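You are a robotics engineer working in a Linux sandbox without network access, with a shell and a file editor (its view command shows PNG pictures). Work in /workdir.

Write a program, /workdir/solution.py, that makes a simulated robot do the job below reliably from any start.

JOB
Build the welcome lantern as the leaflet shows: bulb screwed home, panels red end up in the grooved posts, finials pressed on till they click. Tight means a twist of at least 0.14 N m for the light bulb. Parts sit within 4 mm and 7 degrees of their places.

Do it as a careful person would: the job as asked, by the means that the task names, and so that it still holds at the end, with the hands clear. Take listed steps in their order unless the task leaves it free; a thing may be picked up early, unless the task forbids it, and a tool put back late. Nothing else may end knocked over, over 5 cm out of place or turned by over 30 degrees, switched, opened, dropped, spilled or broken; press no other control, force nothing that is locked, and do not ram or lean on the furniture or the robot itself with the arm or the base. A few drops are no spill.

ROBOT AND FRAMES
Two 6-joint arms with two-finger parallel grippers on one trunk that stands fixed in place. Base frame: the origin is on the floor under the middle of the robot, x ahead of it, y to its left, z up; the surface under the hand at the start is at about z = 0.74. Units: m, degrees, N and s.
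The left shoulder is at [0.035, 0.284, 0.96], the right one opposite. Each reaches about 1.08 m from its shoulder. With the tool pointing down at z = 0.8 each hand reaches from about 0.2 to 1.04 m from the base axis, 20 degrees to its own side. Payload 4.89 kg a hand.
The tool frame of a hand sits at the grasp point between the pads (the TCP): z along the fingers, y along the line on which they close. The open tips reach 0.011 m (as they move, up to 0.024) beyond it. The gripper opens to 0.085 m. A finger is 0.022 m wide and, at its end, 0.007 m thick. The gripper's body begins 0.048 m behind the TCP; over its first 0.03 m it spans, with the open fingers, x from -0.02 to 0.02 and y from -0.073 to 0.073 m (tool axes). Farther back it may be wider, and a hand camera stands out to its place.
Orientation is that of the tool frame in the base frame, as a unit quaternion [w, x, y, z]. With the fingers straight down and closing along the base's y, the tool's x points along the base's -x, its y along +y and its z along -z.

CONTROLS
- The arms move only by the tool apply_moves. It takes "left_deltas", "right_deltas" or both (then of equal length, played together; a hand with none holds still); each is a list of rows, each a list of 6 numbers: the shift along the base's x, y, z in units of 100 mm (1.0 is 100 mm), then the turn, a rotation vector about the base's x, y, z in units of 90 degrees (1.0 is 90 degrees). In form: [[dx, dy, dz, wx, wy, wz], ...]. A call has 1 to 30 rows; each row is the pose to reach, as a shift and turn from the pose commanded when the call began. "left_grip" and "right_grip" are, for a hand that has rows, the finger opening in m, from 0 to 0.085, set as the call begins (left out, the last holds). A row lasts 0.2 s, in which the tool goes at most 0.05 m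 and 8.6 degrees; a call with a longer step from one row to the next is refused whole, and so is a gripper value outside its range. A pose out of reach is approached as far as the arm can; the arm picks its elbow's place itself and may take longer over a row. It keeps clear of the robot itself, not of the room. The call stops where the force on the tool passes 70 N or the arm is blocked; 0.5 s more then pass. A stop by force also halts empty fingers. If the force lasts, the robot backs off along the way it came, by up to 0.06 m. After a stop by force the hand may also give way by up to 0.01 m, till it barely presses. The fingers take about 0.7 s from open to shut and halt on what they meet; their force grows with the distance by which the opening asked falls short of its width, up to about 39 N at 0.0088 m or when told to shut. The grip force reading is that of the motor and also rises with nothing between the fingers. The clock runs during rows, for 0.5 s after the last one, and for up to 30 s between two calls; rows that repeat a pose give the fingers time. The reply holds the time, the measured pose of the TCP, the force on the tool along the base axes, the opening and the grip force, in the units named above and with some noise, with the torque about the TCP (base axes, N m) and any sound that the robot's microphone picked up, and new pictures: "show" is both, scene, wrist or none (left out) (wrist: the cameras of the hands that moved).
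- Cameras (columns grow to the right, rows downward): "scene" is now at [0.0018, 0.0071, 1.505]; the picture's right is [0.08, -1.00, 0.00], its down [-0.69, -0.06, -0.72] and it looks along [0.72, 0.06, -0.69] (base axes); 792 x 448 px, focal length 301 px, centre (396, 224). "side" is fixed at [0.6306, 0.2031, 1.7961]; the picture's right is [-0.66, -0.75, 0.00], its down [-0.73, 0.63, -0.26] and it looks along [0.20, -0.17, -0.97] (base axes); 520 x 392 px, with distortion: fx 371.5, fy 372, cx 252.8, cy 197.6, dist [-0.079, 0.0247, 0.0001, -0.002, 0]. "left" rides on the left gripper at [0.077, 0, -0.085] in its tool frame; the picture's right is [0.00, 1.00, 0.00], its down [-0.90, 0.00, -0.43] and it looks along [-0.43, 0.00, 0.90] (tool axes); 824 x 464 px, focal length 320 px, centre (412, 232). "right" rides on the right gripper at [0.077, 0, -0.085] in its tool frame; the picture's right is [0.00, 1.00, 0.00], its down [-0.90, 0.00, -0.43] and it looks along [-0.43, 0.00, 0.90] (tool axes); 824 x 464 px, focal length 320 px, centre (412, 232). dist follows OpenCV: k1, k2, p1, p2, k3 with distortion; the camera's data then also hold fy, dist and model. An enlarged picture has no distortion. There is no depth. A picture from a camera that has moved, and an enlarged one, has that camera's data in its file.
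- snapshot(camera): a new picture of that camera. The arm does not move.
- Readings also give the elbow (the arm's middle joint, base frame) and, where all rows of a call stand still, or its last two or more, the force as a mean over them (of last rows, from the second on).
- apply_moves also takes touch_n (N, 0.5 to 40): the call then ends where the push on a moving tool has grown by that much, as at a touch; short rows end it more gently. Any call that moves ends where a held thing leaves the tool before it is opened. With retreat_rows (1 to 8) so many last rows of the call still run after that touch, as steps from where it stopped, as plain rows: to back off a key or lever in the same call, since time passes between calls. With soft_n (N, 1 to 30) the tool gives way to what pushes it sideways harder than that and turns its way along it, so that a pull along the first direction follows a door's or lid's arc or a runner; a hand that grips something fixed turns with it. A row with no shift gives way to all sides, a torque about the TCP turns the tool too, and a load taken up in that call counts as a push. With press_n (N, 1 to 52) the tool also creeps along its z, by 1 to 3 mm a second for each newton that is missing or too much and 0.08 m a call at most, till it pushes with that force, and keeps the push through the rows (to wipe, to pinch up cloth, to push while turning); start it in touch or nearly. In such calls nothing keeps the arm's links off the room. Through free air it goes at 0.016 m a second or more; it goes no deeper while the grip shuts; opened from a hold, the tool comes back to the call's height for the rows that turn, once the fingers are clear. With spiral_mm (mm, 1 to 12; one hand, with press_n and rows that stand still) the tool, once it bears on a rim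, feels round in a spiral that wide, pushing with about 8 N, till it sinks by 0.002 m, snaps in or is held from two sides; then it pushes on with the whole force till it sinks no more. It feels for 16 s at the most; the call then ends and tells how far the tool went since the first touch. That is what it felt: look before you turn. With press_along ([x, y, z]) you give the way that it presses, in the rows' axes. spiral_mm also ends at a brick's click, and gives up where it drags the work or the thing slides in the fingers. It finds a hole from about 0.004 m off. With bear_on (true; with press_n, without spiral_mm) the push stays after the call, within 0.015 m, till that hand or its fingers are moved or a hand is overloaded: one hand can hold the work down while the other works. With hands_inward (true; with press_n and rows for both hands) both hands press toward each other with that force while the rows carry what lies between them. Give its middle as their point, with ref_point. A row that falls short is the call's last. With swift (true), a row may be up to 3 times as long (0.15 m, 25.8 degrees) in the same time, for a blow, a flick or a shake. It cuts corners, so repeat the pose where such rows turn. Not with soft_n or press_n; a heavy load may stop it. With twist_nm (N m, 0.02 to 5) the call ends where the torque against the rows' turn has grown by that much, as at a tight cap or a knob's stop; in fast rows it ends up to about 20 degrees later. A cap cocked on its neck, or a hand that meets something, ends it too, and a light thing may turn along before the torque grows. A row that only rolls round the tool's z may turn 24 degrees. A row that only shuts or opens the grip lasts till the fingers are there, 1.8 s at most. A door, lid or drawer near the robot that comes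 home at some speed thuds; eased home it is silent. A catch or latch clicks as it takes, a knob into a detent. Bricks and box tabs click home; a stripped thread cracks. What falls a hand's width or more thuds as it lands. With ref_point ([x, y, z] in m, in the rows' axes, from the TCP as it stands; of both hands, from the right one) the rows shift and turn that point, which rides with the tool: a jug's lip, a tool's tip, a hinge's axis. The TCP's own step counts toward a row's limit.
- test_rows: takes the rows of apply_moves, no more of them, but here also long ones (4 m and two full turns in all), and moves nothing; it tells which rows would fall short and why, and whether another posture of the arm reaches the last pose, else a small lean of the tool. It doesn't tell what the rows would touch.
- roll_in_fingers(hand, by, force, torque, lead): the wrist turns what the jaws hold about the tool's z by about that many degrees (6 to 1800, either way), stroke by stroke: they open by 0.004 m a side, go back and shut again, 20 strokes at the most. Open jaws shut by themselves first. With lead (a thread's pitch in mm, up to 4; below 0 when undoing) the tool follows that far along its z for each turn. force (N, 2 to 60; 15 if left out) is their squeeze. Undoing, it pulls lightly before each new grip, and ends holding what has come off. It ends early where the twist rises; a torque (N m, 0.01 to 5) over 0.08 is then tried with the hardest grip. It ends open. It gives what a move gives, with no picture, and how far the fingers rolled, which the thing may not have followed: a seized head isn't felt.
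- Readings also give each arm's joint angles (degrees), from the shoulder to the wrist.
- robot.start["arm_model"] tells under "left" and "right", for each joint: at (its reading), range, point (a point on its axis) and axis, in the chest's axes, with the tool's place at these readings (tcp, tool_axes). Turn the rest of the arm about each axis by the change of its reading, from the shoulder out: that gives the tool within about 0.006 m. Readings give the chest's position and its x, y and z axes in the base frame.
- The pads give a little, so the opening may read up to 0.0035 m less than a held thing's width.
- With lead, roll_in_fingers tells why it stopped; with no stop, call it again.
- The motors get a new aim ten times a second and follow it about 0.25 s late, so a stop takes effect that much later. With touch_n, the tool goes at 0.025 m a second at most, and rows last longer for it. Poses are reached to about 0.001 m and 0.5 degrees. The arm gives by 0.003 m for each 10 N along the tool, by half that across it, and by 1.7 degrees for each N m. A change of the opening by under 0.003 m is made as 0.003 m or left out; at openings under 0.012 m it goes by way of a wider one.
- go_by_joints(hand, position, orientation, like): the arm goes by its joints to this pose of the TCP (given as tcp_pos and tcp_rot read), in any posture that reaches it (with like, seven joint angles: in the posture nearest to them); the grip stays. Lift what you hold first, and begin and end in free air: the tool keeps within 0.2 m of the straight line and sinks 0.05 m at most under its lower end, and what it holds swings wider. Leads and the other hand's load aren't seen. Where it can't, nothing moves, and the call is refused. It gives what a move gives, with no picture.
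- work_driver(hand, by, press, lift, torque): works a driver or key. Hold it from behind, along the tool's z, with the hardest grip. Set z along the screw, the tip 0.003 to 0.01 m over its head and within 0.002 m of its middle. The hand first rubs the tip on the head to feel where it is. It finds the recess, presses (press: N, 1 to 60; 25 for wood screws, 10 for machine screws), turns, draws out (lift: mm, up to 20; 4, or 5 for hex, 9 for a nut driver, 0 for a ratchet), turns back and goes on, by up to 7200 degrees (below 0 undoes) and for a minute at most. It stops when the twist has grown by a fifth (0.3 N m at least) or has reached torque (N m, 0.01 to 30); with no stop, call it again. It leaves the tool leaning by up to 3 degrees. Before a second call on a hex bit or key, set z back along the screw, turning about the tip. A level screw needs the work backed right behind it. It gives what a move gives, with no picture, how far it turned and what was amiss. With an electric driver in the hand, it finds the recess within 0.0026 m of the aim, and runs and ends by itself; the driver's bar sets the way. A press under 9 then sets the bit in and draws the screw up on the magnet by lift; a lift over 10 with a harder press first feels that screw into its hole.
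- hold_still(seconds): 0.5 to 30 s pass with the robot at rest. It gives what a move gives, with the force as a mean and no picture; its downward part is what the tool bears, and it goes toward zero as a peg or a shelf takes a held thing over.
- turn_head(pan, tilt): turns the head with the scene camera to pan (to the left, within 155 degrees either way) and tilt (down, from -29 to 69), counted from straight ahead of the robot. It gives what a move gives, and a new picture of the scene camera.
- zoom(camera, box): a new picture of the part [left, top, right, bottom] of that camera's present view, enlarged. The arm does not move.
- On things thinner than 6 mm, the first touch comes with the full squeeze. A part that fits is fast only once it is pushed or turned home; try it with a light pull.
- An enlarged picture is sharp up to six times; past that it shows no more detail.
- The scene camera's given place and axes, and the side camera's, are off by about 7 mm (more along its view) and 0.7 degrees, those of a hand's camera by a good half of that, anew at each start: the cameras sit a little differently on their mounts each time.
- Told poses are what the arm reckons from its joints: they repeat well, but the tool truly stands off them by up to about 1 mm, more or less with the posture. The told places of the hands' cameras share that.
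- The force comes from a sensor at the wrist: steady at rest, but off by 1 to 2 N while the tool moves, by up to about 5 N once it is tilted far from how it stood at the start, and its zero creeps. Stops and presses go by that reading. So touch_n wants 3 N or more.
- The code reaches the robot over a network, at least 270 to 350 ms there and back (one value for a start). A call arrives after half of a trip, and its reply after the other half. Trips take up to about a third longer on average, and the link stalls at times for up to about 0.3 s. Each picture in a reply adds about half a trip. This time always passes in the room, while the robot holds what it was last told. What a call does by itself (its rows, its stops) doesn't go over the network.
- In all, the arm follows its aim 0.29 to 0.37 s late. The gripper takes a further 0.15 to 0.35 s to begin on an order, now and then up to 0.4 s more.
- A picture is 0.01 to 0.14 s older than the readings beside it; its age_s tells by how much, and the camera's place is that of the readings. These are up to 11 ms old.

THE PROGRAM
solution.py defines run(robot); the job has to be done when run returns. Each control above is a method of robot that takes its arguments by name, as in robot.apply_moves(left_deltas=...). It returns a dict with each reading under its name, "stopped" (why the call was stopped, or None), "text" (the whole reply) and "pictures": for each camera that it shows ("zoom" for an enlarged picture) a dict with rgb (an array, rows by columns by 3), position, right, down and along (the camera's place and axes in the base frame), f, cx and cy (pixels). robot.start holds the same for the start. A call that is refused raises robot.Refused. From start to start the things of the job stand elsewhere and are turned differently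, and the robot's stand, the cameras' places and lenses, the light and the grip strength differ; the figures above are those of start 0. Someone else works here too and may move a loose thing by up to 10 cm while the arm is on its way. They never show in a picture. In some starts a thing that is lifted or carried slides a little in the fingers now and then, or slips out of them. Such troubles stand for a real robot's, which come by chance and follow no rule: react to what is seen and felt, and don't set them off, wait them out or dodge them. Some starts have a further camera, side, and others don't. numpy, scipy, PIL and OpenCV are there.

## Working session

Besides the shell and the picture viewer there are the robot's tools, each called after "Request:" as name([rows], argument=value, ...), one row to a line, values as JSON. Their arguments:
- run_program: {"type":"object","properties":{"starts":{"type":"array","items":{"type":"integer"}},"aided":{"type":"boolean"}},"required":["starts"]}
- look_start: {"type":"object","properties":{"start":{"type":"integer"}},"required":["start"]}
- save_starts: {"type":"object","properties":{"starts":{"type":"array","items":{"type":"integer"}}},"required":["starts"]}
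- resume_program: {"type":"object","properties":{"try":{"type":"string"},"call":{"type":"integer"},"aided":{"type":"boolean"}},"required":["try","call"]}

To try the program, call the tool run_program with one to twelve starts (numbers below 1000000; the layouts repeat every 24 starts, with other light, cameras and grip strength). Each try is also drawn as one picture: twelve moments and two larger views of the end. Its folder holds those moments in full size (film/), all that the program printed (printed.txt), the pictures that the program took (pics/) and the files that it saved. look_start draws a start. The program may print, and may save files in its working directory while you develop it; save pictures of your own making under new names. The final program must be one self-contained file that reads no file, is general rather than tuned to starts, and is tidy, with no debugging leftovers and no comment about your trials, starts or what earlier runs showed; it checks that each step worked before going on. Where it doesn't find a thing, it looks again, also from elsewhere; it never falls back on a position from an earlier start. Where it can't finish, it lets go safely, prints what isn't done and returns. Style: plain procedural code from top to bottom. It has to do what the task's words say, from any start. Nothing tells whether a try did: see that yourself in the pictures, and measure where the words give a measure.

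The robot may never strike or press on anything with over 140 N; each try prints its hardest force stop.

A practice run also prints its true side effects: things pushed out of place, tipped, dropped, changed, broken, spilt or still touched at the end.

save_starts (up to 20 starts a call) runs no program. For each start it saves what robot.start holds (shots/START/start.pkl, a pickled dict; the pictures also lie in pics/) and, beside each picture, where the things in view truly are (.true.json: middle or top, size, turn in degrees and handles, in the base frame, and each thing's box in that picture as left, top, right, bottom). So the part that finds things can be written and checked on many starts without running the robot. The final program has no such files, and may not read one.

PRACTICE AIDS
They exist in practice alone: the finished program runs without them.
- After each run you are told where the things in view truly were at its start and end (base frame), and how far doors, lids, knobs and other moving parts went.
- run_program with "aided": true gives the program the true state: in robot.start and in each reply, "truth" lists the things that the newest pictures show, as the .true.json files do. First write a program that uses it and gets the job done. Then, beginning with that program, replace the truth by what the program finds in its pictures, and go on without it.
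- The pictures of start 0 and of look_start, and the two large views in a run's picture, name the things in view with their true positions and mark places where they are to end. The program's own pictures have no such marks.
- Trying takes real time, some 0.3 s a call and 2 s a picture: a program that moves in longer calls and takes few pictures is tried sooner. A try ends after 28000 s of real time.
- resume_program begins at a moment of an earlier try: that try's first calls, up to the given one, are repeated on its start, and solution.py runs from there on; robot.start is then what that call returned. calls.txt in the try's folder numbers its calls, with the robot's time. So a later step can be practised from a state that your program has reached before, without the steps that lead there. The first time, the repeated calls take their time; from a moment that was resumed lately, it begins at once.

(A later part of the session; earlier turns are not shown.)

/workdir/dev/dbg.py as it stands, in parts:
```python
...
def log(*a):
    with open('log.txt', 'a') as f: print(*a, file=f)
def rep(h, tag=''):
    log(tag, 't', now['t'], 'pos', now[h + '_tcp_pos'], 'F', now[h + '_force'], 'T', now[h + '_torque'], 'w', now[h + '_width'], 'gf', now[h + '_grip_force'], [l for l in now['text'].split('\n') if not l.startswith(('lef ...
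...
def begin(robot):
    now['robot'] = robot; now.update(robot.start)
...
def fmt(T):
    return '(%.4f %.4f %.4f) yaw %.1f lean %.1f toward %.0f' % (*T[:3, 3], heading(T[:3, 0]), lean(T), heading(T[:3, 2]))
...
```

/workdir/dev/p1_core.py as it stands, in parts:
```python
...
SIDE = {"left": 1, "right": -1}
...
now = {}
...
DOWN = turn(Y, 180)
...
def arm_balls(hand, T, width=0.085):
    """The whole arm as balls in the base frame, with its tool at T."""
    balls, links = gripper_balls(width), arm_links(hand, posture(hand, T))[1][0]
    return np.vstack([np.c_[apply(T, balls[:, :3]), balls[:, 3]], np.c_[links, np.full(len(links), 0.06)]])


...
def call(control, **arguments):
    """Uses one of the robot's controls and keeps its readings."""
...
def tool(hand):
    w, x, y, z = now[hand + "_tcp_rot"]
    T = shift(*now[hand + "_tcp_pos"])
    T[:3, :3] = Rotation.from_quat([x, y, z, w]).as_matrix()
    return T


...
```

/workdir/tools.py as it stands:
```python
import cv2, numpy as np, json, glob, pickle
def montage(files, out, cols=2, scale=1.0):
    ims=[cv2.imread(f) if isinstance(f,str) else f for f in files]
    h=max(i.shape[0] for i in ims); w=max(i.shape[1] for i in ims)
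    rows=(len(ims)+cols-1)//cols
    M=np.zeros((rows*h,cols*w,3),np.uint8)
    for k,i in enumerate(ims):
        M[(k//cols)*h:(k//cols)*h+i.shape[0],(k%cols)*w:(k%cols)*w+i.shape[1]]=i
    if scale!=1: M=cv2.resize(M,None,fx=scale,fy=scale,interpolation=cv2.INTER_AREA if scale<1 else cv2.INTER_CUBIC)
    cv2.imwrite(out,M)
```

```bash
cd /workdir && cat dev/e10.py dev/dbg.py dev/off.py dev/build.sh dev/e4.py
```

```text
def from_truth(robot):
    T = {}
    call('snapshot', camera='scene'); L = list(robot.start['truth'])
    for h in SIDE: travel(h, at((0.74, 0.25 * SIDE[h], 1.15), pointing()))
    for h in SIDE: L += call('snapshot', camera=h)['truth']
    for h in SIDE: park(h)
    L += call('snapshot', camera='scene')['truth']
    seen = []
    for t in L[::-1]:
        if any(s['name'] == t['name'] and np.linalg.norm(np.subtract(s['centre'], t['centre'])) < .01 for s in seen): continue
        seen.append(t); kind = t['name'].split()[-1]; c = np.array(t['centre'])
        n = sum(kind_of(k) == kind for k in things); name = kind + (' %d' % n if kind in ('post', 'panel', 'finial') else '')
        z = {'base': .77, 'ring': .74, 'post': .892, 'panel': .873, 'frame': .762}.get(kind)
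        if z: things[name] = at((c[0], c[1], z), turn(Z, t['yaw']))
        elif kind == 'finial': things[name] = shift(c[0], c[1], TABLE) @ RESTING[kind][int(t['tilt'] < 30)]
        elif kind == 'bulb': things[name] = shift(c[0], c[1], TABLE) @ RESTING[kind][0]
    things['spacer'] = at(things['frame'][:3, 3] - .022 * Z, things['frame'])
    P = np.array(sorted([things['post %d' % k][:3, 3] for k in range(4)], key=lambda p: p[1])); d = unit(P[-1] - P[0])
    things['post rack'] = at((*(P.mean(0) - .025 * d)[:2], TABLE), turn(Z, heading(d) - 90))
    P = np.array([things['panel %d' % k][:3, 3] for k in range(4)])
    things['panel rack'] = at((*P.mean(0)[:2], TABLE), things['panel 0'])
    things['leaflet'] = shift(1.08, 0, TABLE) @ turn(Y, 29); now['table'] = shift(.58, 0, TABLE)
    for k, T in things.items(): log(k, fmt(T))

def screw(h):
    G = at(things['base'][:3, 3] + .072 * Z, pointing(-20 * SIDE[h])); park(OTHER[h])
    travel(h, shift(0, 0, .045) @ G, grip=0.06)
    straight(h, shift(0, 0, .02) @ G); settle(h, shift(0, 0, .02) @ G); straight(h, G, step=0.004, touch_n=5)
    for k in range(4):
        r = call('roll_in_fingers', hand=h, by=600, force=15, torque=0.22, lead=2.8); rep(h, 'rolled')
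        if r['stopped']: break
    straight(h, shift(0, 0, .05) @ tool(h))
    mounted['bulb'] = (0, shift(z=.0606)); place_base(things['base'])

def press(h, name):
    P = things[name]; park(OTHER[h])
    G = at(P[:3, 3] + (.025 + .0243) * Z, pointing(-20 * SIDE[h]))
    travel(h, shift(z=.03) @ G, grip=0.0); set_grip(h, 0)
    v = take_picture(h, extent(name, P), .01); T, s = refine(name, shift(z=.003) @ P, [v], UPRIGHT, (.0005, .0005, .004, 3, 3, 0)); note('unpressed', h, v, [(name, T)], s)
    log('   touch at', lower(h, G))
    for n in (10, 18, 26, 34, 42, 50):
        play(h, [tool(h)] * 4, press_n=n); rep(h, '   press %d dz %.4f' % (n, tool(h)[2, 3] - G[2, 3]))
        if 'click' in now['text']: break
    straight(h, shift(z=.008) @ G, .004); log('   touch at', lower(h, G))
    straight(h, shift(z=.03) @ G)
    v = take_picture(h, extent(name, P), .01); T, s = refine(name, P, [v], UPRIGHT, (.0005, .0005, .004, 3, 3, 0)); note('pressed', h, v, [(name, T)], s)

def run(robot):
    begin(robot); from_truth(robot)
    for h in SIDE: calibrate(h)
    B = things['base']
    if max(np.linalg.norm((B[:3, 3] - shoulder(h))[:2]) for h in SIDE) > .79:
        small = {k: things.pop(k) for k in list(things) if kind_of(k) in ('finial', 'ring', 'bulb')}
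        spot = free_spots('base', np.array([.68, 0]), .125)[0]; things.update(small); log('base spot', spot)
        for k, T in small.items():
            if np.linalg.norm((middle(k, T) - spot)[:2]) < .135: lay_aside(k, spot)
        goals = [(at(spot + .03 * Z, B), 0)]
        h = take('base', lambda: goals, .015); set_down(h, goals)
        things['base'] = B = goals[0][0]
        v = look_from_elsewhere(h, 'base', B, []); B, s = best_fit('base', [turn_about(B, a) for a in range(-20, 21, 4)], [v], UPRIGHT, (.01, .01, 0, 0, 0, 5), (X, Y), .012); note('moved base', h, v, [('base', B)], s); things['base'] = B
    for kind in ('ring', 'bulb', 'post', 'panel', 'frame', 'finial'):
        for name in [k for k in things if kind_of(k) == kind]:
            log('=====', name)
            try:
                h = mount(name)
                if kind == 'bulb': screw(h)
                if kind == 'finial': press(h, name)
            except Trouble as e:
                log('TROUBLE', name, e, now['stopped']); print('TROUBLE', name, e)
                call('zoom', camera='scene', box=[236, 90, 556, 290]); log(truth(kind)); return
    for h in SIDE: park(h)
    call('zoom', camera='scene', box=[296, 140, 496, 280])


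# ---- development only
import pickle, time
def log(*a):
    with open('log.txt', 'a') as f: print(*a, file=f)
def rep(h, tag=''):
    log(tag, 't', now['t'], 'pos', now[h + '_tcp_pos'], 'F', now[h + '_force'], 'T', now[h + '_torque'], 'w', now[h + '_width'], 'gf', now[h + '_grip_force'], [l for l in now['text'].split('\n') if not l.startswith(('left_', 'right_', 't:', 'chest', 'head', 'left joints', 'right joints'))])
def truth(name):
    return [(t['centre'], t['yaw'], t['tilt']) for t in now.get('truth', []) if name in t['name']]
def begin(robot):
    now['robot'] = robot; now.update(robot.start)
def keep(name, reply):
    for k, p in reply['pictures'].items():
        q = dict(p); q['rgb'] = cv2.imencode('.png', p['rgb'])[1]
        pickle.dump(dict(q, truth=reply.get('truth')), open(f'{name}_{k}.pkl', 'wb'))
def overlay(view, items):
    im = np.clip(view['rgb'][..., ::-1], 0, 255).astype(np.uint8).copy()
    for name, T in items:
        pts, _ = outline(view, name, T)
        for u in project(view, apply(T, pts)):
            cv2.circle(im, tuple(int(a) for a in np.round((u - 0.5) * 16)), 18, (0, 255, 0), -1, cv2.LINE_AA, 4)
    return im
def fmt(T):
    return '(%.4f %.4f %.4f) yaw %.1f lean %.1f toward %.0f' % (*T[:3, 3], heading(T[:3, 0]), lean(T), heading(T[:3, 2]))
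def keepview(view, tag):
    now['nv'] = now.get('nv', 0) + 1
    v = {k: x for k, x in view.items() if k not in ('tone', 'rgb') and isinstance(k, str)}
    v['jpg'] = cv2.imencode('.png', view['rgb'].astype(np.uint8))[1]; v['truth'] = now.get('truth'); v['held'] = dict(held)
    pickle.dump(v, open('v%03d_%s.pkl' % (now['nv'], tag.replace(' ', '')), 'wb'))
def show(view, items, tag):
    keepview(view, tag)
    cv2.imwrite('o%03d_%s.jpg' % (now['nv'], tag.replace(' ', '')), overlay(view, items))
def scene(P, k=6):
    c = now['scam']; d = np.array(P) - c['position']; z = d @ c['along']
    u, v = 396 + c['f'] * (d @ c['right']) / z, 224 + c['f'] * (d @ c['down']) / z
    call('zoom', camera='scene', box=[float(a) for a in (u - 396 / k, v - 224 / k, u + 396 / k, v + 224 / k)])
K0 = {'left': [0, -.0013, .003, -.0033, -.0019, -.0039], 'right': [-.0002, -.00302, -.00622, .00132, .00065, .00348]}
def cal0():
    for h, k in K0.items(): mount_error[h] = nudge(np.r_[k[:3], -np.degrees(k[3:])])
def nearest_truth(name, T):
    c = [t for t in now.get('truth') or [] if kind_of(name) in t['name']]
    if not c: return ''
    t = min(c, key=lambda t: np.linalg.norm(np.array(t['centre']) - middle(name, T)))
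    return 'truth %s yaw %s tilt %s' % (t['centre'], t['yaw'], t['tilt'])
def note(tag, hand, view, items, share):
    view = dict(view, around=dict(view['around'], **dict(items)))
    show(view, items, tag)
    log('%3d t%4.0f' % (now['nv'], now['t']), tag, hand, fmt(items[0][1]) if items else '', 'share %.2f' % share, nearest_truth(*items[0]) if items else '')
import sys, json, glob, os; sys.path.insert(0,'/workdir')
from tools import montage
for _f in sorted(glob.glob('/workdir/dev/p[0-9]_*.py'))+['/workdir/dev/dbg.py']:
    exec(compile(open(_f).read(), _f, 'exec'))
def settool(hand, T, width=.085):
    q = Rotation.from_matrix(T[:3,:3]).as_quat(); now[hand+'_tcp_pos']=T[:3,3]; now[hand+'_tcp_rot']=[q[3],*q[:3]]; now[hand+'_width']=width
for _h in SIDE: settool(_h, parked(_h))
def fake(hand, p, width=0.085):
    axes = np.array([p["right"], p["down"], p["along"]], float).T
    C = shift(*p['position']); C[:3,:3]=Rotation.from_matrix(axes).as_matrix()
    T = C @ inv(HAND_CAMERA); q = Rotation.from_matrix(T[:3,:3]).as_quat()
    now[hand+'_tcp_pos']=T[:3,3]; now[hand+'_tcp_rot']=[q[3],*q[:3]]; now[hand+'_width']=width
    return view_of(hand, p)
def loadpng(hand, f, width=0.085):
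    p=json.load(open(f[:-4]+'.json')); p['rgb']=cv2.imread(f)[...,::-1].copy(); return fake(hand,p,width)
def loadpkl(hand, f, width=0.085):
    p=pickle.load(open(f,'rb'))
    if p['rgb'].ndim<3: p['rgb']=cv2.imdecode(p['rgb'],1)
    v=fake(hand,p,p.get('opening',width)); v['truth']=p.get('truth'); return v
def loadview(f):
    v=pickle.load(open(f,'rb')); rgb=cv2.imdecode(v['jpg'],1).astype(np.float32)
    v['rgb']=rgb; v['tone']=np.sqrt(cv2.GaussianBlur(rgb,(0,0),0.8)); return v

def log(*a): print(*a)
#!/bin/bash
# usage: dev/build.sh eN   -> core pieces + dbg + experiment
cd /workdir; cat dev/p[0-9]_*.py dev/dbg.py $(for e in "$@"; do echo dev/$e.py; done) > solution.py; python3 -c "import ast;ast.parse(open('solution.py').read())"
def run(robot):
    begin(robot)
    for h in SIDE:
        log(h, np.degrees(posture(h, tool(h))[0]).round(1), now[h+'_joint angles'], arm_links(h, posture(h, tool(h)))[0][0,:3,3], now[h+'_tcp_pos'])
    for h in SIDE:
        travel(h, at((0.74, 0.25*SIDE[h], 1.15), pointing())); rep(h)
    for h in SIDE:
        keep('A'+h, call('snapshot', camera=h))
        keep('B'+h, call('zoom', camera=h, box=[130, 0, 694, 318]))
    for h in SIDE:
        travel(h, at((0.82, 0.2*SIDE[h], 1.06), pointing(-25*SIDE[h], 8))); rep(h)
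        keep('C'+h, call('zoom', camera=h, box=[130, 0, 694, 318]))
        park(h)
    keep('D', call('zoom', camera='scene', box=[236, 90, 556, 290]))
```

```bash
cd /workdir && cut -c1-220 runs/015_start1/log.txt | tail -150; echo ------; cut -c1-220 runs/015_start0/log.txt | tail -20
```

```text
===== ring
 20 t 244 examine ring left (0.6808 0.3907 0.7400) yaw 102.8 lean 0.0 toward 0 share 0.76 truth [0.68, 0.391, 0.747] yaw 103.0 tilt 0
 21 t 248 examine ring left (0.6807 0.3907 0.7407) yaw 102.7 lean 0.6 toward -179 share 0.84 truth [0.68, 0.391, 0.747] yaw 103.0 tilt 0
   grip ring left (0.6807 0.3907 0.7638) yaw 15.0 lean 0.0 toward -165 [0.0007 0.    ]
   closed on ring 0.0481 39.9 [-0.2  0.3  0. ] off [ 0.      0.0003 -0.0003]
 25 t 273 held ring right (0.6803 -0.0003 0.8093) yaw 66.9 lean 0.6 toward 89 share 0.78 truth [0.68, 0.001, 0.816] yaw 67.0 tilt 0
    in-hand change [0.1 0.1 0.1] [ 0.4 -0.1 -0. ] base (0.6807 0.0016 0.7700) yaw -8.4 lean 0.0 toward 0 [0.5 1.3 0. ] cam [-0.1 -0.4  0. ] {'base': 0.75, 'ring': 0.78}
   lowered ring left 0.0004 [0.1 0.2 1. ] side [-0.3 -0.1  0.4]
===== bulb
 26 t 301 examine bulb right (0.6807 -0.3699 0.7605) yaw -156.8 lean 72.0 toward -160 share 0.82 truth [0.694, -0.366, 0.756] yaw -8.0 tilt 72
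 27 t 308 examine bulb right (0.6808 -0.3700 0.7613) yaw -155.9 lean 71.2 toward -160 share 0.82 truth [0.694, -0.366, 0.756] yaw -8.0 tilt 72
   grip bulb right (0.6752 -0.3721 0.7736) yaw -159.9 lean 30.0 toward -160 [0.0009 0.155 ]
   closed on bulb 0.04 39.5 [-0.5 -0.2 -1.3] off [ 0.0002 -0.0001 -0.0005]
 31 t 335 held bulb left (0.6808 0.0012 0.8589) yaw 21.5 lean 1.7 toward -6 share 0.82 truth [0.68, 0.001, 0.844] yaw -169.0 tilt 2
    in-hand change [-0.4  0.2  0.6] [-0.3  1.4  0.7] base (0.6806 0.0015 0.7700) yaw -8.4 lean 0.0 toward 0 [-0.1 -0.1  0. ] cam [-0.1  0.8  0.1] {'base': 0.86, 'bulb': 0.82}
   lowered bulb left 0.0002 [-1.1 -0.4 -2.3] side [-0.2  0.1  0.2]
rolled t 413.0 pos [0.68, 0.0015, 0.839] F [-1.2, 0.0, -0.2] T [-0.01, -0.17, -0.02] w 0.0585 gf 0.0 ['fingers rolled: 600.0', 'strokes: 5']
rolled t 469.5 pos [0.6799, 0.0011, 0.8364] F [-1.3, -0.3, -0.2] T [0.05, -0.19, -0.01] w 0.0593 gf 0.0 ['fingers rolled: 469.0', 'strokes: 6', 'stopped: the twist at the wrist rose to the torque asked for']
===== post 0
 32 t 483 examine post 0 left (0.8919 0.2547 0.8920) yaw 66.3 lean 0.0 toward 0 share 0.82 truth [0.891, 0.256, 0.828] yaw 66.0 tilt 0
      grooves [8.5 5.9 0.5 nan]
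 33 t 488 examine post 0 left (0.8916 0.2548 0.8922) yaw 66.1 lean 0.1 toward 175 share 0.82 truth [0.891, 0.256, 0.828] yaw 66.0 tilt 0
      grooves [nan 5.6 1.3 0.5]
   grip post 0 left (0.8916 0.2548 0.8886) yaw 66.1 lean 0.1 toward 175 [0.0004 0.2123]
   closed on post 0 0.02 40.2 [-0.1  0.6  0.2] off [ 0.0006 -0.0006 -0.0001]
 37 t 514 held post 0 right (0.6183 -0.0450 0.9282) yaw -7.6 lean 0.7 toward -85 share 0.78 truth [0.618, -0.043, 0.864] yaw -8.0 tilt 1
    in-hand change [-0.1 -0.1 -0.3] [-0.4  0.  -0.9] base (0.6803 0.0011 0.7700) yaw -9.9 lean 0.0 toward 0 [-0.3 -0.4  0. ] cam [ 0.2  0.1 -0.4] {'base': 0.72, 'post 0': 0.78}
   lowered post 0 left 0.0004 [-0.2  0.5  0.9] side [ 0.3 -0.6  0.4]
===== post 1
 38 t 540 examine post 1 left (0.9118 0.3006 0.8920) yaw -113.7 lean 0.0 toward 0 share 0.84 truth [0.911, 0.301, 0.828] yaw -114.0 tilt 0
      grooves [1.3 0.7 0.5 0.4]
 39 t 543 examine post 1 left (0.9118 0.3005 0.8921) yaw -113.7 lean 0.2 toward 145 share 0.81 truth [0.911, 0.301, 0.828] yaw -114.0 tilt 0
      grooves [2.2 6.2 nan 0.3]
   grip post 1 left (0.9118 0.3005 0.8885) yaw 66.3 lean 0.2 toward 145 [1.000e-04 1.512e-01]
   closed on post 1 0.02 39.8 [ 0.3  0.3 -0.2] off [ 0.0008 -0.0002  0.0001]
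 43 t 568 held post 1 right (0.7427 0.0461 0.9290) yaw 169.7 lean 0.6 toward -23 share 0.74 truth [0.743, 0.047, 0.864] yaw 171.0 tilt 1
    in-hand change [ 1.2 -0.3 -0.7] [-0.3  0.2  0.6] base (0.6798 0.0012 0.7700) yaw -9.9 lean 0.0 toward 0 [-0.5  0.1  0. ] cam [-0.1 -0.6  0.1] {'base': 0.7, 'post 0': 0.83, 'post 1': 0.74}
   lowered post 1 left 0.014 [-0.6 -0.3 -1. ] side [-0.1 -0.9 14. ]
 47 t 580 held post 1 right (0.7442 0.0469 0.9249) yaw 169.4 lean 0.3 toward 83 share 0.75 truth [0.745, 0.048, 0.859] yaw 171.0 tilt 0
    in-hand change [ 0.1 -0.1 -0.6] [0.1 0.  0.5] base (0.6800 0.0016 0.7700) yaw -9.9 lean 0.0 toward 0 [0.2 0.3 0. ] cam [ 0.1 -0.3  0.2] {'base': 0.69, 'post 0': 0.79, 'post 1': 0.75}
   lowered post 1 left 0.0017 [0.  0.2 0.3] side [-0.1 -0.6  1.7]
===== post 2
 48 t 607 examine post 2 left (0.9318 0.3460 0.8920) yaw -23.9 lean 0.0 toward 0 share 0.85 truth [0.932, 0.347, 0.828] yaw -24.0 tilt 0
      grooves [1.6 1.  0.2 0.4]
 49 t 614 examine post 2 left (0.9318 0.3460 0.8926) yaw -23.9 lean 0.1 toward -150 share 0.85 truth [0.932, 0.347, 0.828] yaw -24.0 tilt 0
      grooves [3.8 nan 0.3 0.5]
   grip post 2 left (0.9311 0.3444 0.8903) yaw 66.1 lean 7.6 toward -114 [0.0006 0.1272]
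   closed on post 2 0.02 39.9 [ 0.2  0.6 -0.2] off [ 0.001   0.0003 -0.0006]
 53 t 639 held post 2 right (0.6357 0.0659 0.9285) yaw -99.6 lean 0.8 toward 1 share 0.82 truth [0.635, 0.067, 0.864] yaw -100.0 tilt 1
    in-hand change [-0.5 -0.  -0.4] [ 0.2  0.5 -0.2] base (0.6804 0.0002 0.7700) yaw -10.0 lean 0.0 toward 0 [ 0.4 -1.4  0. ] cam [ 0.3 -1.3 -0.5] {'base': 0.81, 'post 0': 0.72, 'post 1': 0.79, 'post 2': 0.82}
   lowered post 2 left 0.001 [ 0.1  0.3 -0.3] side [-0.1 -0.1  1. ]
===== post 3
 54 t 666 examine post 3 left (0.9522 0.3920 0.8920) yaw -113.8 lean 0.0 toward 0 share 0.82 truth [0.952, 0.393, 0.828] yaw -114.0 tilt 0
      grooves [1.4 1.4 0.3 0.7]
 55 t 671 examine post 3 left (0.9522 0.3920 0.8921) yaw -113.8 lean 0.2 toward -163 share 0.85 truth [0.952, 0.393, 0.828] yaw -114.0 tilt 0
      grooves [3.4 6.5 nan 0.5]
   grip post 3 left (0.9508 0.3888 0.8905) yaw 66.3 lean 15.1 toward -114 [1.000e-04 2.182e-01]
   closed on post 3 0.02 40.4 [0.2 0.6 0. ] off [0.0002 0.0002 0.0002]
 59 t 700 held post 3 right (0.7247 -0.0628 0.9288) yaw 79.8 lean 0.3 toward -161 share 0.81 truth [0.725, -0.062, 0.864] yaw 80.0 tilt 0
    in-hand change [ 0.5  0.2 -0.7] [0.1 0.1 0.1] base (0.6801 0.0016 0.7700) yaw -9.9 lean 0.0 toward 0 [-0.3  1.4  0. ] cam [ 0.1 -0.3  0.1] {'base': 0.75, 'post 0': 0.6, 'post 1': 0.81, 'post 2': 0.7, 'post 3': 0.81}
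   lowered post 3 left 0.0008 [0.  0.  1.1] side [-0.1 -0.3  0.8]
===== panel 0
 60 t 727 examine panel 0 right (0.9182 -0.3166 0.8730) yaw 9.1 lean 0.0 toward 0 share 0.56 truth [0.916, -0.316, 0.809] yaw 9.0 tilt 2
 61 t 731 examine panel 0 right (0.9181 -0.3170 0.8729) yaw 8.5 lean 0.9 toward 43 share 0.51 truth [0.916, -0.316, 0.809] yaw 9.0 tilt 2
   grip panel 0 right (0.9182 -0.3169 0.8742) yaw 8.5 lean 0.9 toward 43 [4.000e-04 1.082e+00]
   closed on panel 0 0.0044 36.2 [-1.4  0.3  0.4] off [-0.0002  0.0005 -0.0003]
 65 t 756 held panel 0 left (0.6674 -0.0523 1.0437) yaw -10.4 lean 0.4 toward 107 share 0.72 truth [0.669, -0.053, 0.978] yaw -10.0 tilt 1
    in-hand change [ 2.7  0.  -1.8] [ 0.2 -0.2  0.6] base (0.6791 0.0005 0.7700) yaw -9.9 lean 0.0 toward 0 [-1.  -1.1  0. ] cam [-0.9  0.6  0.6] {'base': 0.7, 'post 0': 0.64, 'post 1': 0.54, 'post 2': 0.66, 'post 3': 0.
   lowered panel 0 left 0.1319 [-1.5  0.6  1.3] side [  0.5  -0.  131.9]
 69 t 768 held panel 0 left (0.6695 -0.0539 1.0368) yaw -9.2 lean 0.7 toward -44 share 0.71 truth [0.67, -0.054, 0.972] yaw -9.0 tilt 0
    in-hand change [-0.1 -0.3  0.5] [-0.4  0.3 -0.6] base (0.6795 0.0018 0.7700) yaw -9.9 lean 0.0 toward 0 [0.3 1.3 0. ] cam [-0.5  1.4  0. ] {'base': 0.87, 'post 0': 0.79, 'post 1': 0.76, 'post 2': 0.76, 'post 3': 0.85
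   lowered panel 0 left 0.0016 [-1.6  0.6  0.7] side [0.2 0.3 1.6]
===== panel 1
 70 t 800 examine panel 1 right (0.9097 -0.2742 0.8730) yaw 8.6 lean 0.0 toward 0 share 0.77 truth [0.909, -0.272, 0.809] yaw 9.0 tilt 2
 71 t 805 examine panel 1 right (0.9095 -0.2742 0.8729) yaw 8.7 lean 0.7 toward 155 share 0.70 truth [0.909, -0.272, 0.809] yaw 9.0 tilt 2
   grip panel 1 right (0.9095 -0.2742 0.8742) yaw 8.7 lean 0.7 toward 155 [3.000e-04 6.722e-01]
   closed on panel 1 0.0044 36.5 [-1.9  2.   0.1] off [ 0.0003  0.0006 -0.001 ]
 75 t 831 held panel 1 left (0.6887 0.0558 1.0438) yaw -10.7 lean 0.9 toward -20 share 0.77 truth [0.688, 0.056, 0.978] yaw -10.0 tilt 1
    in-hand change [ 0.3 -0.5 -2.4] [0.1 0.6 0.9] base (0.6795 -0.0001 0.7700) yaw -9.8 lean 0.0 toward 0 [ 0.1 -1.9  0. ] cam [-0.3 -0.5  0. ] {'base': 0.72, 'post 0': 0.75, 'post 1': 0.63, 'post 2': 0.62, 'post 3': 0.4
   lowered panel 1 left 0.1322 [-2.3  0.4  1.2] side [  0.5  -0.3 132.2]
 79 t 844 held panel 1 left (0.6895 0.0548 1.0349) yaw -9.4 lean 0.1 toward 105 share 0.86 truth [0.69, 0.055, 0.971] yaw -9.0 tilt 0
    in-hand change [-0.5 -0.   1.8] [ 0.1  0.1 -0.5] base (0.6796 0.0014 0.7700) yaw -9.8 lean 0.0 toward 0 [0.1 1.5 0. ] cam [-0.2  0.7 -0.2] {'base': 0.81, 'post 0': 0.87, 'post 1': 0.82, 'post 2': 0.8, 'post 3': 0.82,
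   lowered panel 1 left 0.0003 [-2.2  0.3  0.8] side [-0.5 -0.   0.3]
===== panel 2
 80 t 874 examine panel 2 right (0.9032 -0.2240 0.8730) yaw 8.2 lean 0.0 toward 0 share 0.87 truth [0.902, -0.224, 0.809] yaw 8.0 tilt 0
 81 t 877 examine panel 2 right (0.9024 -0.2241 0.8732) yaw 8.3 lean 0.2 toward 1 share 0.84 truth [0.902, -0.224, 0.809] yaw 8.0 tilt 0
   grip panel 2 right (0.9007 -0.2243 0.8747) yaw 8.3 lean 7.3 toward -172 [0.0008 0.1872]
   closed on panel 2 0.0044 36.2 [-1.8  0.3 -0.3] off [ 0.0006  0.     -0.0002]
 85 t 903 held panel 2 left (0.6248 0.0096 1.0412) yaw 80.4 lean 0.4 toward -133 share 0.78 truth [0.626, 0.011, 0.977] yaw 80.0 tilt 0
    in-hand change [ 1.1  0.3 -0.6] [-0.2 -0.2 -0.5] base (0.6795 0.0005 0.7700) yaw -9.9 lean 0.0 toward 0 [-0.1 -0.9  0. ] cam [-0.7  0.3  0.1] {'base': 0.69, 'post 0': 0.76, 'post 1': 0.63, 'post 2': 0.72, 'post 3': 0
   lowered panel 2 left 0.0007 [-1.2  0.   0.6] side [-0.1 -0.   0.7]
===== panel 3
 86 t 938 examine panel 3 right (0.8952 -0.1742 0.8730) yaw 8.4 lean 0.0 toward 0 share 0.88 truth [0.895, -0.175, 0.809] yaw 8.0 tilt 0
 87 t 945 examine panel 3 right (0.8952 -0.1743 0.8729) yaw 8.5 lean 0.3 toward 162 share 0.73 truth [0.895, -0.175, 0.809] yaw 8.0 tilt 0
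   grip panel 3 right (0.8935 -0.1745 0.8745) yaw 8.5 lean 7.8 toward -173 [1.000e-04 3.272e-01]
   closed on panel 3 0.0044 36.3 [-1.3  0.9  0.3] off [ 0.0004 -0.0002  0.0005]
 91 t 969 held panel 3 left (0.7343 -0.0096 1.0416) yaw 79.6 lean 0.7 toward 86 share 0.75 truth [0.734, -0.01, 0.977] yaw 80.0 tilt 1
    in-hand change [ 0.8  0.2 -0.3] [0.3 0.5 0.2] base (0.6799 0.0008 0.7700) yaw -9.9 lean 0.0 toward 0 [0.3 0.3 0. ] cam [-0.1  0.6  0.1] {'base': 0.65, 'post 0': 0.7, 'post 1': 0.8, 'post 2': 0.69, 'post 3': 0.73, 'pa
   lowered panel 3 left 0.0003 [-2.1 -0.2  0.7] side [-0.3  0.1  0.3]
===== frame
 92 t1001 examine frame left (0.7133 0.2549 0.7620) yaw -84.1 lean 0.0 toward 0 share 0.81 truth [0.713, 0.256, 0.758] yaw -84.0 tilt 0
 93 t1005 examine frame left (0.7137 0.2549 0.7625) yaw -84.1 lean 0.1 toward -40 share 0.82 truth [0.713, 0.256, 0.758] yaw -84.0 tilt 0
   grip frame left (0.7077 0.3131 0.7791) yaw 5.9 lean 0.1 toward -40 [0.0008 0.1381]
   closed on frame 0.0328 40.1 [-0.3  0.7  1.1] off [-0.      0.0002 -0.0003]
 97 t1030 held frame right (0.6794 0.0009 0.9388) yaw -99.6 lean 0.3 toward -180 share 0.82 truth [0.68, 0.001, 0.934] yaw -100.0 tilt 0
    in-hand change [0.5 0.6 0.1] [-0.  -0.  -0.2] base (0.6800 0.0013 0.7700) yaw -9.9 lean 0.0 toward 0 [0.1 0.5 0. ] cam [-0.4 -0.9  0. ] {'base': 0.87, 'post 0': 0.87, 'post 1': 0.0, 'post 2': 0.69, 'post 3': 0.8, 'fr
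   lowered frame left 0.0006 [0.3 0.3 0.7] side [ 0.3 -0.4  0.6]
===== finial 0
 98 t1057 examine finial 0 right (0.7818 -0.2661 0.7483) yaw -104.5 lean 84.0 toward -104 share 0.87 truth [0.778, -0.279, 0.749] yaw 76.0 tilt 84
 99 t1064 examine finial 0 right (0.7819 -0.2661 0.7480) yaw -102.4 lean 84.7 toward -104 share 0.71 truth [0.778, -0.279, 0.749] yaw 76.0 tilt 84
   grip finial 0 right (0.7750 -0.2928 0.7634) yaw -104.4 lean 60.0 toward -104 [0.0006 0.0665]
   closed on finial 0 0.0187 40.0 [-2.5 -3.5 -2.9] off [-0.0004 -0.0001  0.0003]
103 t1092 held finial 0 left (0.6158 -0.0437 0.9322) yaw 34.9 lean 0.3 toward -128 share 0.79 truth [0.616, -0.043, 0.944] yaw -145.0 tilt 1
    in-hand change [ 0.6 -0.1 -1.4] [ 0.1 -0.3 -0. ] base (0.6769 0.0013 0.7700) yaw -10.1 lean 0.0 toward 0 [-3.1 -0.   0. ] cam [-0.4  0.4  0.4] {'base': 0.68, 'post 0': 0.35, 'post 1': 0.32, 'post 2': 0.5, 'post 3': 0
   lowered finial 0 left 0.0098 [-1.9  0.7  0.3] side [ 0.  -0.1  9.8]
107 t1104 held finial 0 left (0.6135 -0.0431 0.9271) yaw 34.9 lean 0.7 toward 167 share 0.79 truth [0.614, -0.042, 0.938] yaw -145.0 tilt 1
    in-hand change [-0.5 -0.4 -0.4] [ 0.2 -0.6 -0.1] base (0.6765 0.0008 0.7700) yaw -9.7 lean 0.0 toward 0 [-0.4 -0.5  0. ] cam [-0.4  0.3  0.9] {'base': 0.59, 'post 0': 0.39, 'post 1': 0.49, 'post 2': 0.45, 'post 3': 0
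   lowered finial 0 left 0.0105 [-1.   0.3  0.6] side [-0.1 -0.3 10.5]
111 t1116 held finial 0 left (0.6129 -0.0443 0.9261) yaw 35.2 lean 0.6 toward 42 share 0.79 truth [0.613, -0.044, 0.938] yaw -145.0 tilt 0
    in-hand change [0.  0.4 0.3] [-0.   0.8  0.2] base (0.6801 0.0009 0.7700) yaw -10.0 lean 0.0 toward 0 [3.7 0.2 0. ] cam [-0.3  0.9  0.8] {'base': 0.8, 'post 0': 0.75, 'post 1': 0.77, 'post 2': 0.79, 'post 3': 0.57, '
   lowered finial 0 left 0.0028 [-1.4  0.8  0.8] side [0.5 0.  2.8]
112 t1141 unpressed right (0.6165 -0.0431 0.9105) yaw 35.0 lean 0.8 toward -140 share 0.82 truth [0.617, -0.043, 0.922] yaw -145.0 tilt 0
   touch at 0.0015000000000000568
   press 10 dz 0.0011 t 1148.5 pos [0.6171, -0.0432, 0.9584] F [-2.3, 0.7, 10.2] T [-0.14, -0.23, 0.01] w 0.0 gf 30.1 []
   press 18 dz -0.0001 t 1150.3 pos [0.6174, -0.0434, 0.9572] F [-2.0, 0.4, 17.1] T [-0.08, -0.13, 0.0] w 0.0 gf 29.8 ['heard: snap']
   press 26 dz -0.0002 t 1152.2 pos [0.6174, -0.0431, 0.9571] F [-2.5, 0.4, 26.9] T [-0.1, -0.15, -0.01] w 0.0 gf 30.2 []
   press 34 dz -0.0002 t 1154.0 pos [0.6177, -0.0428, 0.9571] F [-2.7, 0.1, 32.8] T [-0.07, -0.11, -0.01] w 0.0 gf 30.3 []
   press 42 dz -0.0003 t 1155.8 pos [0.618, -0.0424, 0.957] F [-2.8, -0.3, 42.9] T [-0.06, -0.1, 0.0] w 0.0 gf 30.0 []
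   press 50 dz -0.0004 t 1157.7 pos [0.6187, -0.0423, 0.9569] F [-2.9, -0.4, 50.7] T [-0.05, -0.01, 0.0] w 0.0 gf 30.1 []
   touch at 1.1102230246251565e-16
113 t1163 pressed right (0.6166 -0.0438 0.9082) yaw 35.0 lean 1.2 toward 100 share 0.53 truth [0.617, -0.043, 0.921] yaw -145.0 tilt 0
===== finial 1
114 t1167 examine finial 1 right (0.6154 -0.2361 0.7400) yaw -0.2 lean 0.0 toward 0 share 0.60 truth [0.616, -0.236, 0.752] yaw -110.0 tilt 0
115 t1171 examine finial 1 right (0.6157 -0.2359 0.7404) yaw -0.6 lean 0.5 toward -169 share 0.75 truth [0.616, -0.236, 0.752] yaw -110.0 tilt 0
   grip finial 1 right (0.6156 -0.2359 0.7731) yaw 0.0 lean 0.0 toward 180 [0.0005 0.    ]
   closed on finial 1 0.0187 39.9 [-1.1  1.2  0.6] off [-0.0001 -0.0001 -0.0004]
119 t1196 held finial 1 left (0.7206 -0.0641 0.9339) yaw 20.1 lean 8.5 toward -162 share 0.59 truth [0.724, -0.063, 0.944] yaw -90.0 tilt 1
    in-hand change [ 3.9 -0.2 -2.4] [ 0.4 -8.5 -0. ] base (0.6793 -0.0001 0.7700) yaw -10.0 lean 0.0 toward 0 [-0.8 -1.   0. ] cam [-0.3 -0.1 -0. ] {'base': 0.56, 'post 0': 0.75, 'post 1': 0.0, 'post 2': 0.55, 'post 3': 
   lowered finial 1 left 0.0267 [-1.4  2.1 -0.1] side [-7.5 -1.5 26.7]
123 t1206 held finial 1 left (0.7213 -0.0640 0.9341) yaw 20.0 lean 13.2 toward -163 share 0.55 truth [0.724, -0.062, 0.944] yaw -90.0 tilt 1
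    in-hand change [-0.6 -0.2 -0.3] [ 0.4 -4.7  0.2] base (0.6794 -0.0001 0.7700) yaw -10.0 lean 0.0 toward 0 [ 0.1 -0.1  0. ] cam [-0.3 -0.1  0.2] {'base': 0.54, 'post 0': 0.79, 'post 1': 0.0, 'post 2': 0.54, 'post 3': 
   lowered finial 1 left 0.0278 [-1.5  2.4  0.5] side [-9.2 -2.1 27.8]
127 t1217 held finial 1 left (0.7234 -0.0630 0.9337) yaw 20.0 lean 15.7 toward -162 share 0.57 truth [0.724, -0.062, 0.944] yaw -90.0 tilt 1
    in-hand change [-2.3  0.2  0.5] [-0.1 -2.5 -0.1] base (0.6794 -0.0002 0.7700) yaw -10.0 lean 0.0 toward 0 [-0. -0.  0.] cam [-0.3 -0.1  0.1] {'base': 0.57, 'post 0': 0.76, 'post 1': 0.0, 'post 2': 0.54, 'post 3': 0.6
   lowered finial 1 left 0.0271 [-1.7  2.   0.5] side [-8.5 -1.6 27.1]
131 t1227 held finial 1 left (0.7222 -0.0635 0.9334) yaw 19.9 lean 12.0 toward -165 share 0.53 truth [0.724, -0.062, 0.944] yaw -90.0 tilt 1
    in-hand change [ 1.3 -0.1  0.3] [0.4 3.8 0.3] base (0.6794 0.0001 0.7700) yaw -10.0 lean 0.0 toward 0 [0.  0.3 0. ] cam [-0.4  0.2  0.2] {'base': 0.57, 'post 0': 0.76, 'post 1': 0.0, 'post 2': 0.66, 'post 3': 0.61, '
   lowered finial 1 left 0.0266 [-1.7  2.2  0.7] side [-8.  -1.6 26.6]
TROUBLE finial 1 the finial does not go into its place None
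[([0.758, -0.218, 0.749], -74.0, 84), ([0.678, -0.297, 0.749], 77.0, 81), ([0.724, -0.062, 0.944], -90.0, 1), ([0.617, -0.043, 0.921], -145.0, 0)]
------
  8 t  66 cal view right (0.7528 0.0056 0.7693) yaw -117.9 lean 0.3 toward 7 share 0.86 truth [0.751, -0.001, 0.768] yaw -118.0 tilt 0
  9 t  72 cal view right (0.7471 -0.0051 0.7659) yaw -117.9 lean 0.2 toward 147 share 0.92 truth [0.751, -0.001, 0.768] yaw -118.0 tilt 0
 10 t  84 cal view right (0.7519 -0.0021 0.7631) yaw -118.0 lean 0.2 toward -25 share 0.93 truth [0.751, -0.001, 0.768] yaw -118.0 tilt 0
 11 t  88 cal view right (0.7462 -0.0023 0.7656) yaw -118.0 lean 0.2 toward 128 share 0.90 truth [0.751, -0.001, 0.768] yaw -118.0 tilt 0
 12 t  92 cal view right (0.7539 -0.0069 0.7668) yaw -117.9 lean 0.1 toward -111 share 0.92 truth [0.751, -0.001, 0.768] yaw -118.0 tilt 0
calibrated right 6 [-0.0, -0.0027, -0.0066, -0.0388, -0.0801, -0.1471, 0.0002, 0.0003, -0.0558] {'base': np.float64(0.9034445259200498)}
base spot [6.80000000e-01 5.55111512e-16 7.40000000e-01]
 13 t  96 examine base right (0.7511 -0.0008 0.7700) yaw -117.9 lean 0.0 toward 0 share 0.95 truth [0.751, -0.001, 0.768] yaw -118.0 tilt 0
 14 t 101 examine base right (0.7512 -0.0007 0.7707) yaw -117.9 lean 0.2 toward 6 share 0.92 truth [0.751, -0.001, 0.768] yaw -118.0 tilt 0
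   grip base right (0.7513 -0.0007 0.7996) yaw 30.0 lean 0.0 toward -150 [0.0007 0.    ]
   closed on base 0.026 38.6 [-0.8  0.4  0.3] off [-0.0006 -0.0001 -0.0002]
   set down base (0.6800 0.0000 0.7700) yaw -117.9 lean 0.0 toward 0 left 0.003
 15 t 129 moved base right (0.6799 0.0005 0.7700) yaw -127.4 lean 0.0 toward 0 share 0.94 truth [0.68, 0.0, 0.768] yaw -127.0 tilt 0
===== ring
 16 t 134 examine ring right (0.6338 -0.2369 0.7400) yaw -140.9 lean 0.0 toward 0 share 0.63 truth [0.634, -0.237, 0.747] yaw -141.0 tilt 0
 17 t 137 examine ring right (0.6337 -0.2374 0.7412) yaw -141.0 lean 1.2 toward 93 share 0.75 truth [0.634, -0.237, 0.747] yaw -141.0 tilt 0
   grip ring right (0.6336 -0.2372 0.7643) yaw 0.0 lean 0.0 toward 180 [0.0012 0.    ]
   closed on ring 0.0475 38.8 [-0.2 -0.7  0. ] off [ 0.0004  0.0004 -0.0002]
TROUBLE ring the ring slipped out of the fingers stopped in row 4 (right hand): the held thing left the tool; the commanded pose is now the measured one
[([0.634, -0.238, 0.747], -142.0, 0)]
```

```bash
cd /workdir && ls runs/015_start1 | grep -v '^[ov][0-9]' ; tail -48 runs/015_start1/calls.txt | cut -c1-260
```

```text
calls.txt
film
film.png
log.txt
pics
printed.txt
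solution.py
499 1178.1 s apply_moves
500 1179.5 s apply_moves
501 1181.7 s apply_moves
502 1184.2 s apply_moves
503 1186.0 s apply_moves
504 1190.4 s apply_moves
505 1196.1 s apply_moves
506 1196.5 s zoom
507 1197.0 s zoom
508 1197.5 s zoom
509 1198.1 s zoom
510 1200.1 s apply_moves
511 1201.3 s apply_moves
512 1202.5 s apply_moves
513 1203.7 s apply_moves
514 1205.2 s apply_moves
515 1206.4 s apply_moves
516 1206.7 s zoom
517 1207.2 s zoom
518 1207.7 s zoom
519 1208.2 s zoom
520 1210.3 s apply_moves
521 1211.5 s apply_moves
522 1212.8 s apply_moves
523 1214.0 s apply_moves
524 1215.4 s apply_moves
525 1216.6 s apply_moves
526 1217.0 s zoom
527 1217.5 s zoom
528 1218.1 s zoom
529 1218.7 s zoom
530 1220.7 s apply_moves
531 1221.9 s apply_moves
532 1223.1 s apply_moves
533 1224.4 s apply_moves
534 1225.8 s apply_moves
535 1227.1 s apply_moves
536 1227.4 s zoom
537 1227.9 s zoom
538 1228.4 s zoom
539 1229.0 s zoom
540 1231.0 s apply_moves
541 1232.2 s apply_moves
542 1233.5 s apply_moves
543 1234.7 s apply_moves
544 1236.2 s apply_moves
545 1237.5 s apply_moves
546 1237.8 s zoom
```

```bash
cd /workdir && cat tools.py; ls runs/015_start1/o11* runs/015_start1/film; tail -5 runs/015_start0/calls.txt | cut -c1-300
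```

```text
import cv2, numpy as np, json, glob, pickle
def montage(files, out, cols=2, scale=1.0):
    ims=[cv2.imread(f) if isinstance(f,str) else f for f in files]
    h=max(i.shape[0] for i in ims); w=max(i.shape[1] for i in ims)
    rows=(len(ims)+cols-1)//cols
    M=np.zeros((rows*h,cols*w,3),np.uint8)
    for k,i in enumerate(ims):
        M[(k//cols)*h:(k//cols)*h+i.shape[0],(k%cols)*w:(k%cols)*w+i.shape[1]]=i
    if scale!=1: M=cv2.resize(M,None,fx=scale,fy=scale,interpolation=cv2.INTER_AREA if scale<1 else cv2.INTER_CUBIC)
    cv2.imwrite(out,M)
runs/015_start1/o110_heldfinial0.jpg
runs/015_start1/o111_heldfinial0.jpg
runs/015_start1/o112_unpressed.jpg
runs/015_start1/o113_pressed.jpg
runs/015_start1/o114_examinefinial1.jpg
runs/015_start1/o115_examinefinial1.jpg
runs/015_start1/o116_heldfinial1.jpg
runs/015_start1/o117_heldfinial1.jpg
runs/015_start1/o118_heldfinial1.jpg
runs/015_start1/o119_heldfinial1.jpg

runs/015_start1/film:
00_0s.png
01_29s.png
02_80s.png
03_120s.png
04_175s.png
05_248s.png
06_413s.png
07_614s.png
08_805s.png
09_945s.png
10_1109s.png
11_1238s.png
62 145.4 s apply_moves
63 147.8 s apply_moves
64 150.2 s apply_moves
65 151.8 s apply_moves
66 152.1 s zoom
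```

```bash
cd /workdir && python3 -c "
from tools import montage
montage(['runs/015_start1/o%d_heldfinial1.jpg'%k for k in (119,116,117)]+['runs/015_start1/film/11_1238s.png'],'pics/m.png',2,0.9)"
```

```text
(no output)
```

View /workdir/pics/m.png

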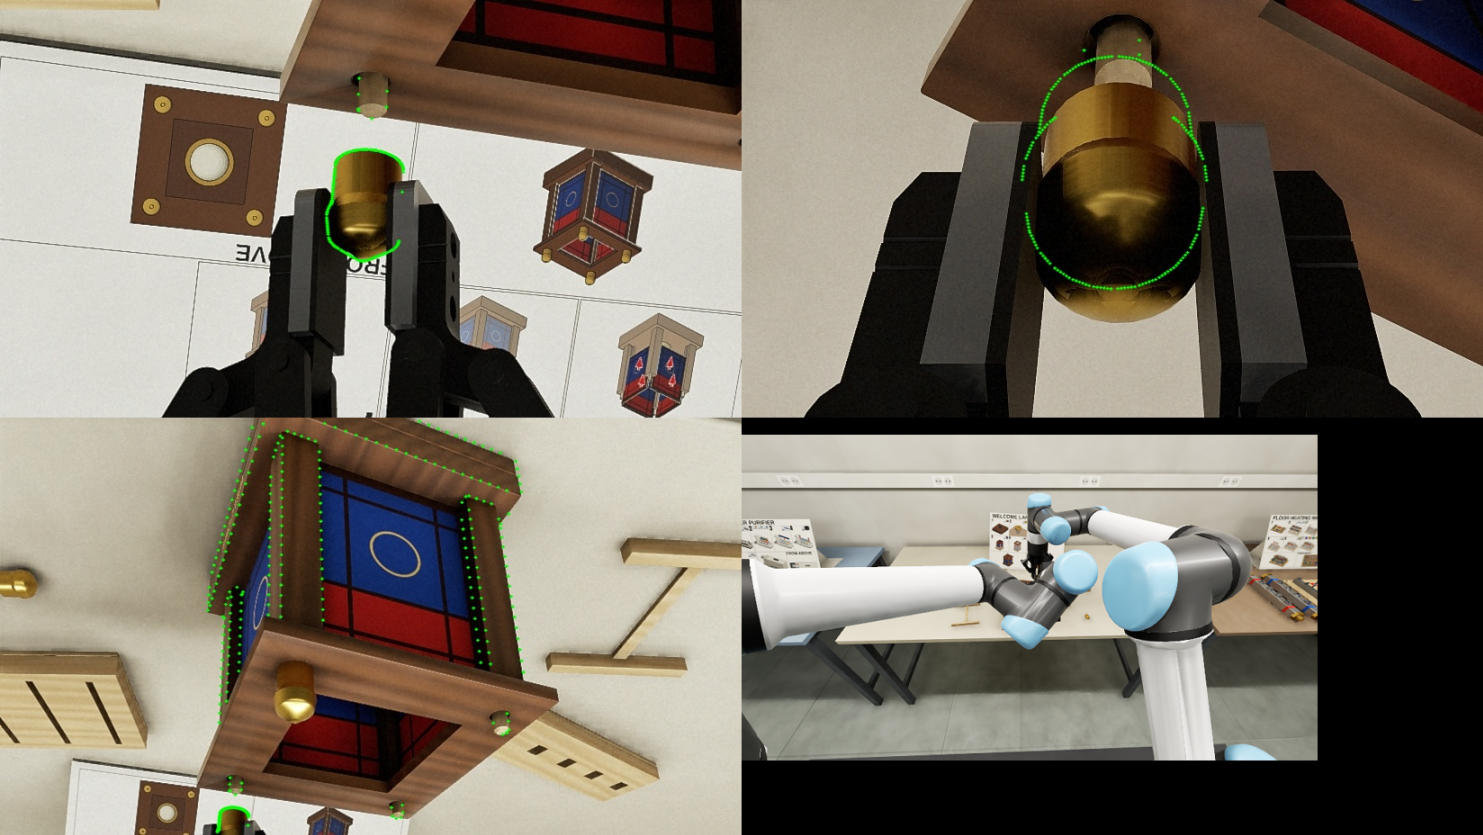

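```bash
cd /workdir && cat > dev/e11.py <<'E'
def run(robot):
    begin(robot)
    for h in SIDE: rep(h); log(fmt(tool(h) @ DOWN), now[h + '_joint angles'], now[h+'_elbow'])
    T = tool('right')
    r = call('apply_moves', right_deltas=[[0, 0, -.04, 0, 0, 0], [0, 0, -.08, 0, 0, 0]]); log(r['text'])
    r = call('test_rows', right_deltas=[[0, 0, -.04, 0, 0, 0], [0, 0, -.2, 0, 0, 0]]); log(r['text'])
    a, b = arm_balls('left', tool('left')), arm_balls('right', tool('right'))
    log((np.linalg.norm(a[:, None, :3] - b[None, :, :3], axis=-1) - a[:, None, 3] - b[None, :, 3]).min())
    call('snapshot', camera='scene')
E
dev/build.sh e11
```

```text
(no output)
```

Request:
resume_program(try="015_start1", call=509, aided=true)

```text
start 1: the program ran to its end; ended at 1201 s after 3 calls; force stops 0; side effects: wl finial3 is still touched; picture: runs/016_start1/film.png
truly, at the start (base frame, m): lantern base middle [0.868, 0.059, 0.768], turned -9.0 degrees; brass ring middle [0.676, 0.111, 0.747], turned 85.0 degrees; grooved post middle [0.952, 0.393, 0.828], turned -114.0 degrees; silk panel middle [0.894, -0.173, 0.809], turned 9.0 degrees; grooved post middle [0.932, 0.347, 0.828], turned -24.0 degrees; silk panel middle [0.902, -0.222, 0.809], turned 9.0 degrees; grooved post middle [0.911, 0.301, 0.828], turned -114.0 degrees; silk panel middle [0.909, -0.272, 0.809], turned 9.0 degrees; grooved post middle [0.891, 0.256, 0.828], turned 66.0 degrees; silk panel middle [0.916, -0.316, 0.809], turned 9.0 degrees; top frame middle [0.713, 0.256, 0.758], turned -84.0 degrees; light bulb middle [0.718, -0.02, 0.756], turned -147.0 degrees; brass finial middle [0.758, -0.218, 0.749], turned -74.0 degrees; brass finial middle [0.612, -0.099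, 0.749], turned 18.0 degrees; brass finial middle [0.616, -0.236, 0.752], turned -110.0 degrees; brass finial middle [0.778, -0.279, 0.749], turned 76.0 degrees
truly, at the end (base frame, m): lantern base middle [0.68, 0.001, 0.768], turned -10.0 degrees; brass ring middle [0.68, 0.002, 0.777], turned 65.0 degrees; grooved post middle [0.725, -0.062, 0.836], turned 80.0 degrees; silk panel middle [0.734, -0.008, 0.834], turned 80.0 degrees; grooved post middle [0.635, 0.065, 0.836], turned -98.0 degrees; silk panel middle [0.627, 0.011, 0.834], turned 80.0 degrees; grooved post middle [0.743, 0.046, 0.836], turned 170.0 degrees; silk panel middle [0.689, 0.056, 0.834], turned -9.0 degrees; grooved post middle [0.617, -0.043, 0.836], turned -10.0 degrees; silk panel middle [0.672, -0.052, 0.834], turned -10.0 degrees; top frame middle [0.679, 0.001, 0.904], turned -100.0 degrees; light bulb middle [0.68, 0.001, 0.815], turned -162.0 degrees; brass finial middle [0.758, -0.218, 0.749], turned -74.0 degrees; brass finial middle [0.678, -0.297, 0.749], turned 77.0 degrees; brass finial middle [0.724, -0.062, 0.942], turned -90.0 degrees; brass finial middle [0.617, -0.043, 0.921], turned -145.0 degrees
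```

```bash
cd /workdir; cut -c1-330 runs/016_start1/log.txt
```

```text
 t 1198.1 pos [0.51, -0.0614, 1.0727] F [0.6, 0.6, -2.8] T [-0.01, -0.16, 0.0] w 0.0853 gf 0.0 ['1.25 times; it has an f, cx and cy of its own']
(0.5100 -0.0614 1.0727) yaw 9.5 lean 43.9 toward -170 [47.7, 17.2, 0.0, 97.6, 141.7, 126.1, 48.6] [0.1389, 0.3231, 1.366]
 t 1198.1 pos [0.7244, -0.0623, 0.9645] F [-1.5, 2.1, 0.3] T [-0.3, -0.21, 0.0] w 0.0187 gf 40.0 ['1.25 times; it has an f, cx and cy of its own']
(0.7244 -0.0623 0.9645) yaw 20.6 lean 0.5 toward 37 [18.1, 38.2, 0.0, 64.6, 102.3, 90.2, -2.5] [0.307, -0.3322, 1.294]
t: 1199.5
left_tcp_pos: [0.51, -0.0614, 1.0727]
left_tcp_rot: [0.372, -0.079, 0.924, 0.036]
left_force: [0.4, 1.1, -3.0]
left_torque: [-0.06, -0.2, -0.05]
left_width: 0.0853
left_grip_force: 0.0
left_joint angles: [47.7, 17.2, 0.0, 97.6, 141.7, 126.1, 48.6]
left_elbow: [0.1389, 0.3231, 1.366]
right_tcp_pos: [0.7243, -0.0623, 0.9635]
right_tcp_rot: [-0.004, -0.179, 0.984, -0.002]
right_force: [-2.1, 1.5, -0.1]
right_torque: [-0.21, -0.3, -0.01]
right_width: 0.0187
right_grip_force: 39.3
right_joint angles: [18.1, 38.2, 0.0, 64.7, 102.4, 90.2, -2.5]
right_elbow: [0.3081, -0.3319, 1.2941]
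right hand out of reach, approached as far as the arm can: row 1 (row 1: the arm would meet the other arm; short by 0.004 m and 0.0 degrees)
right joints allow a turn about the tool's z of: [170.0, -170.0]
chest position: [0.0001, 0.0002, 0.9597]
chest axes: [[1.0, 0.0, 0.0], [0.0, 1.0, 0.0], [0.0, 0.0, 1.0]]
head pan, tilt: [-2.2, 43.3]
right hand would fall short: row 1, 2 (row 1: the arm would meet the other arm; short by 0.004 m and 0.0 degrees; no clear posture reaches the last pose from here; it does with the tool turned by [14.0, 5.0, 0.0] degrees about the base axes)
0.08187847699849302
```

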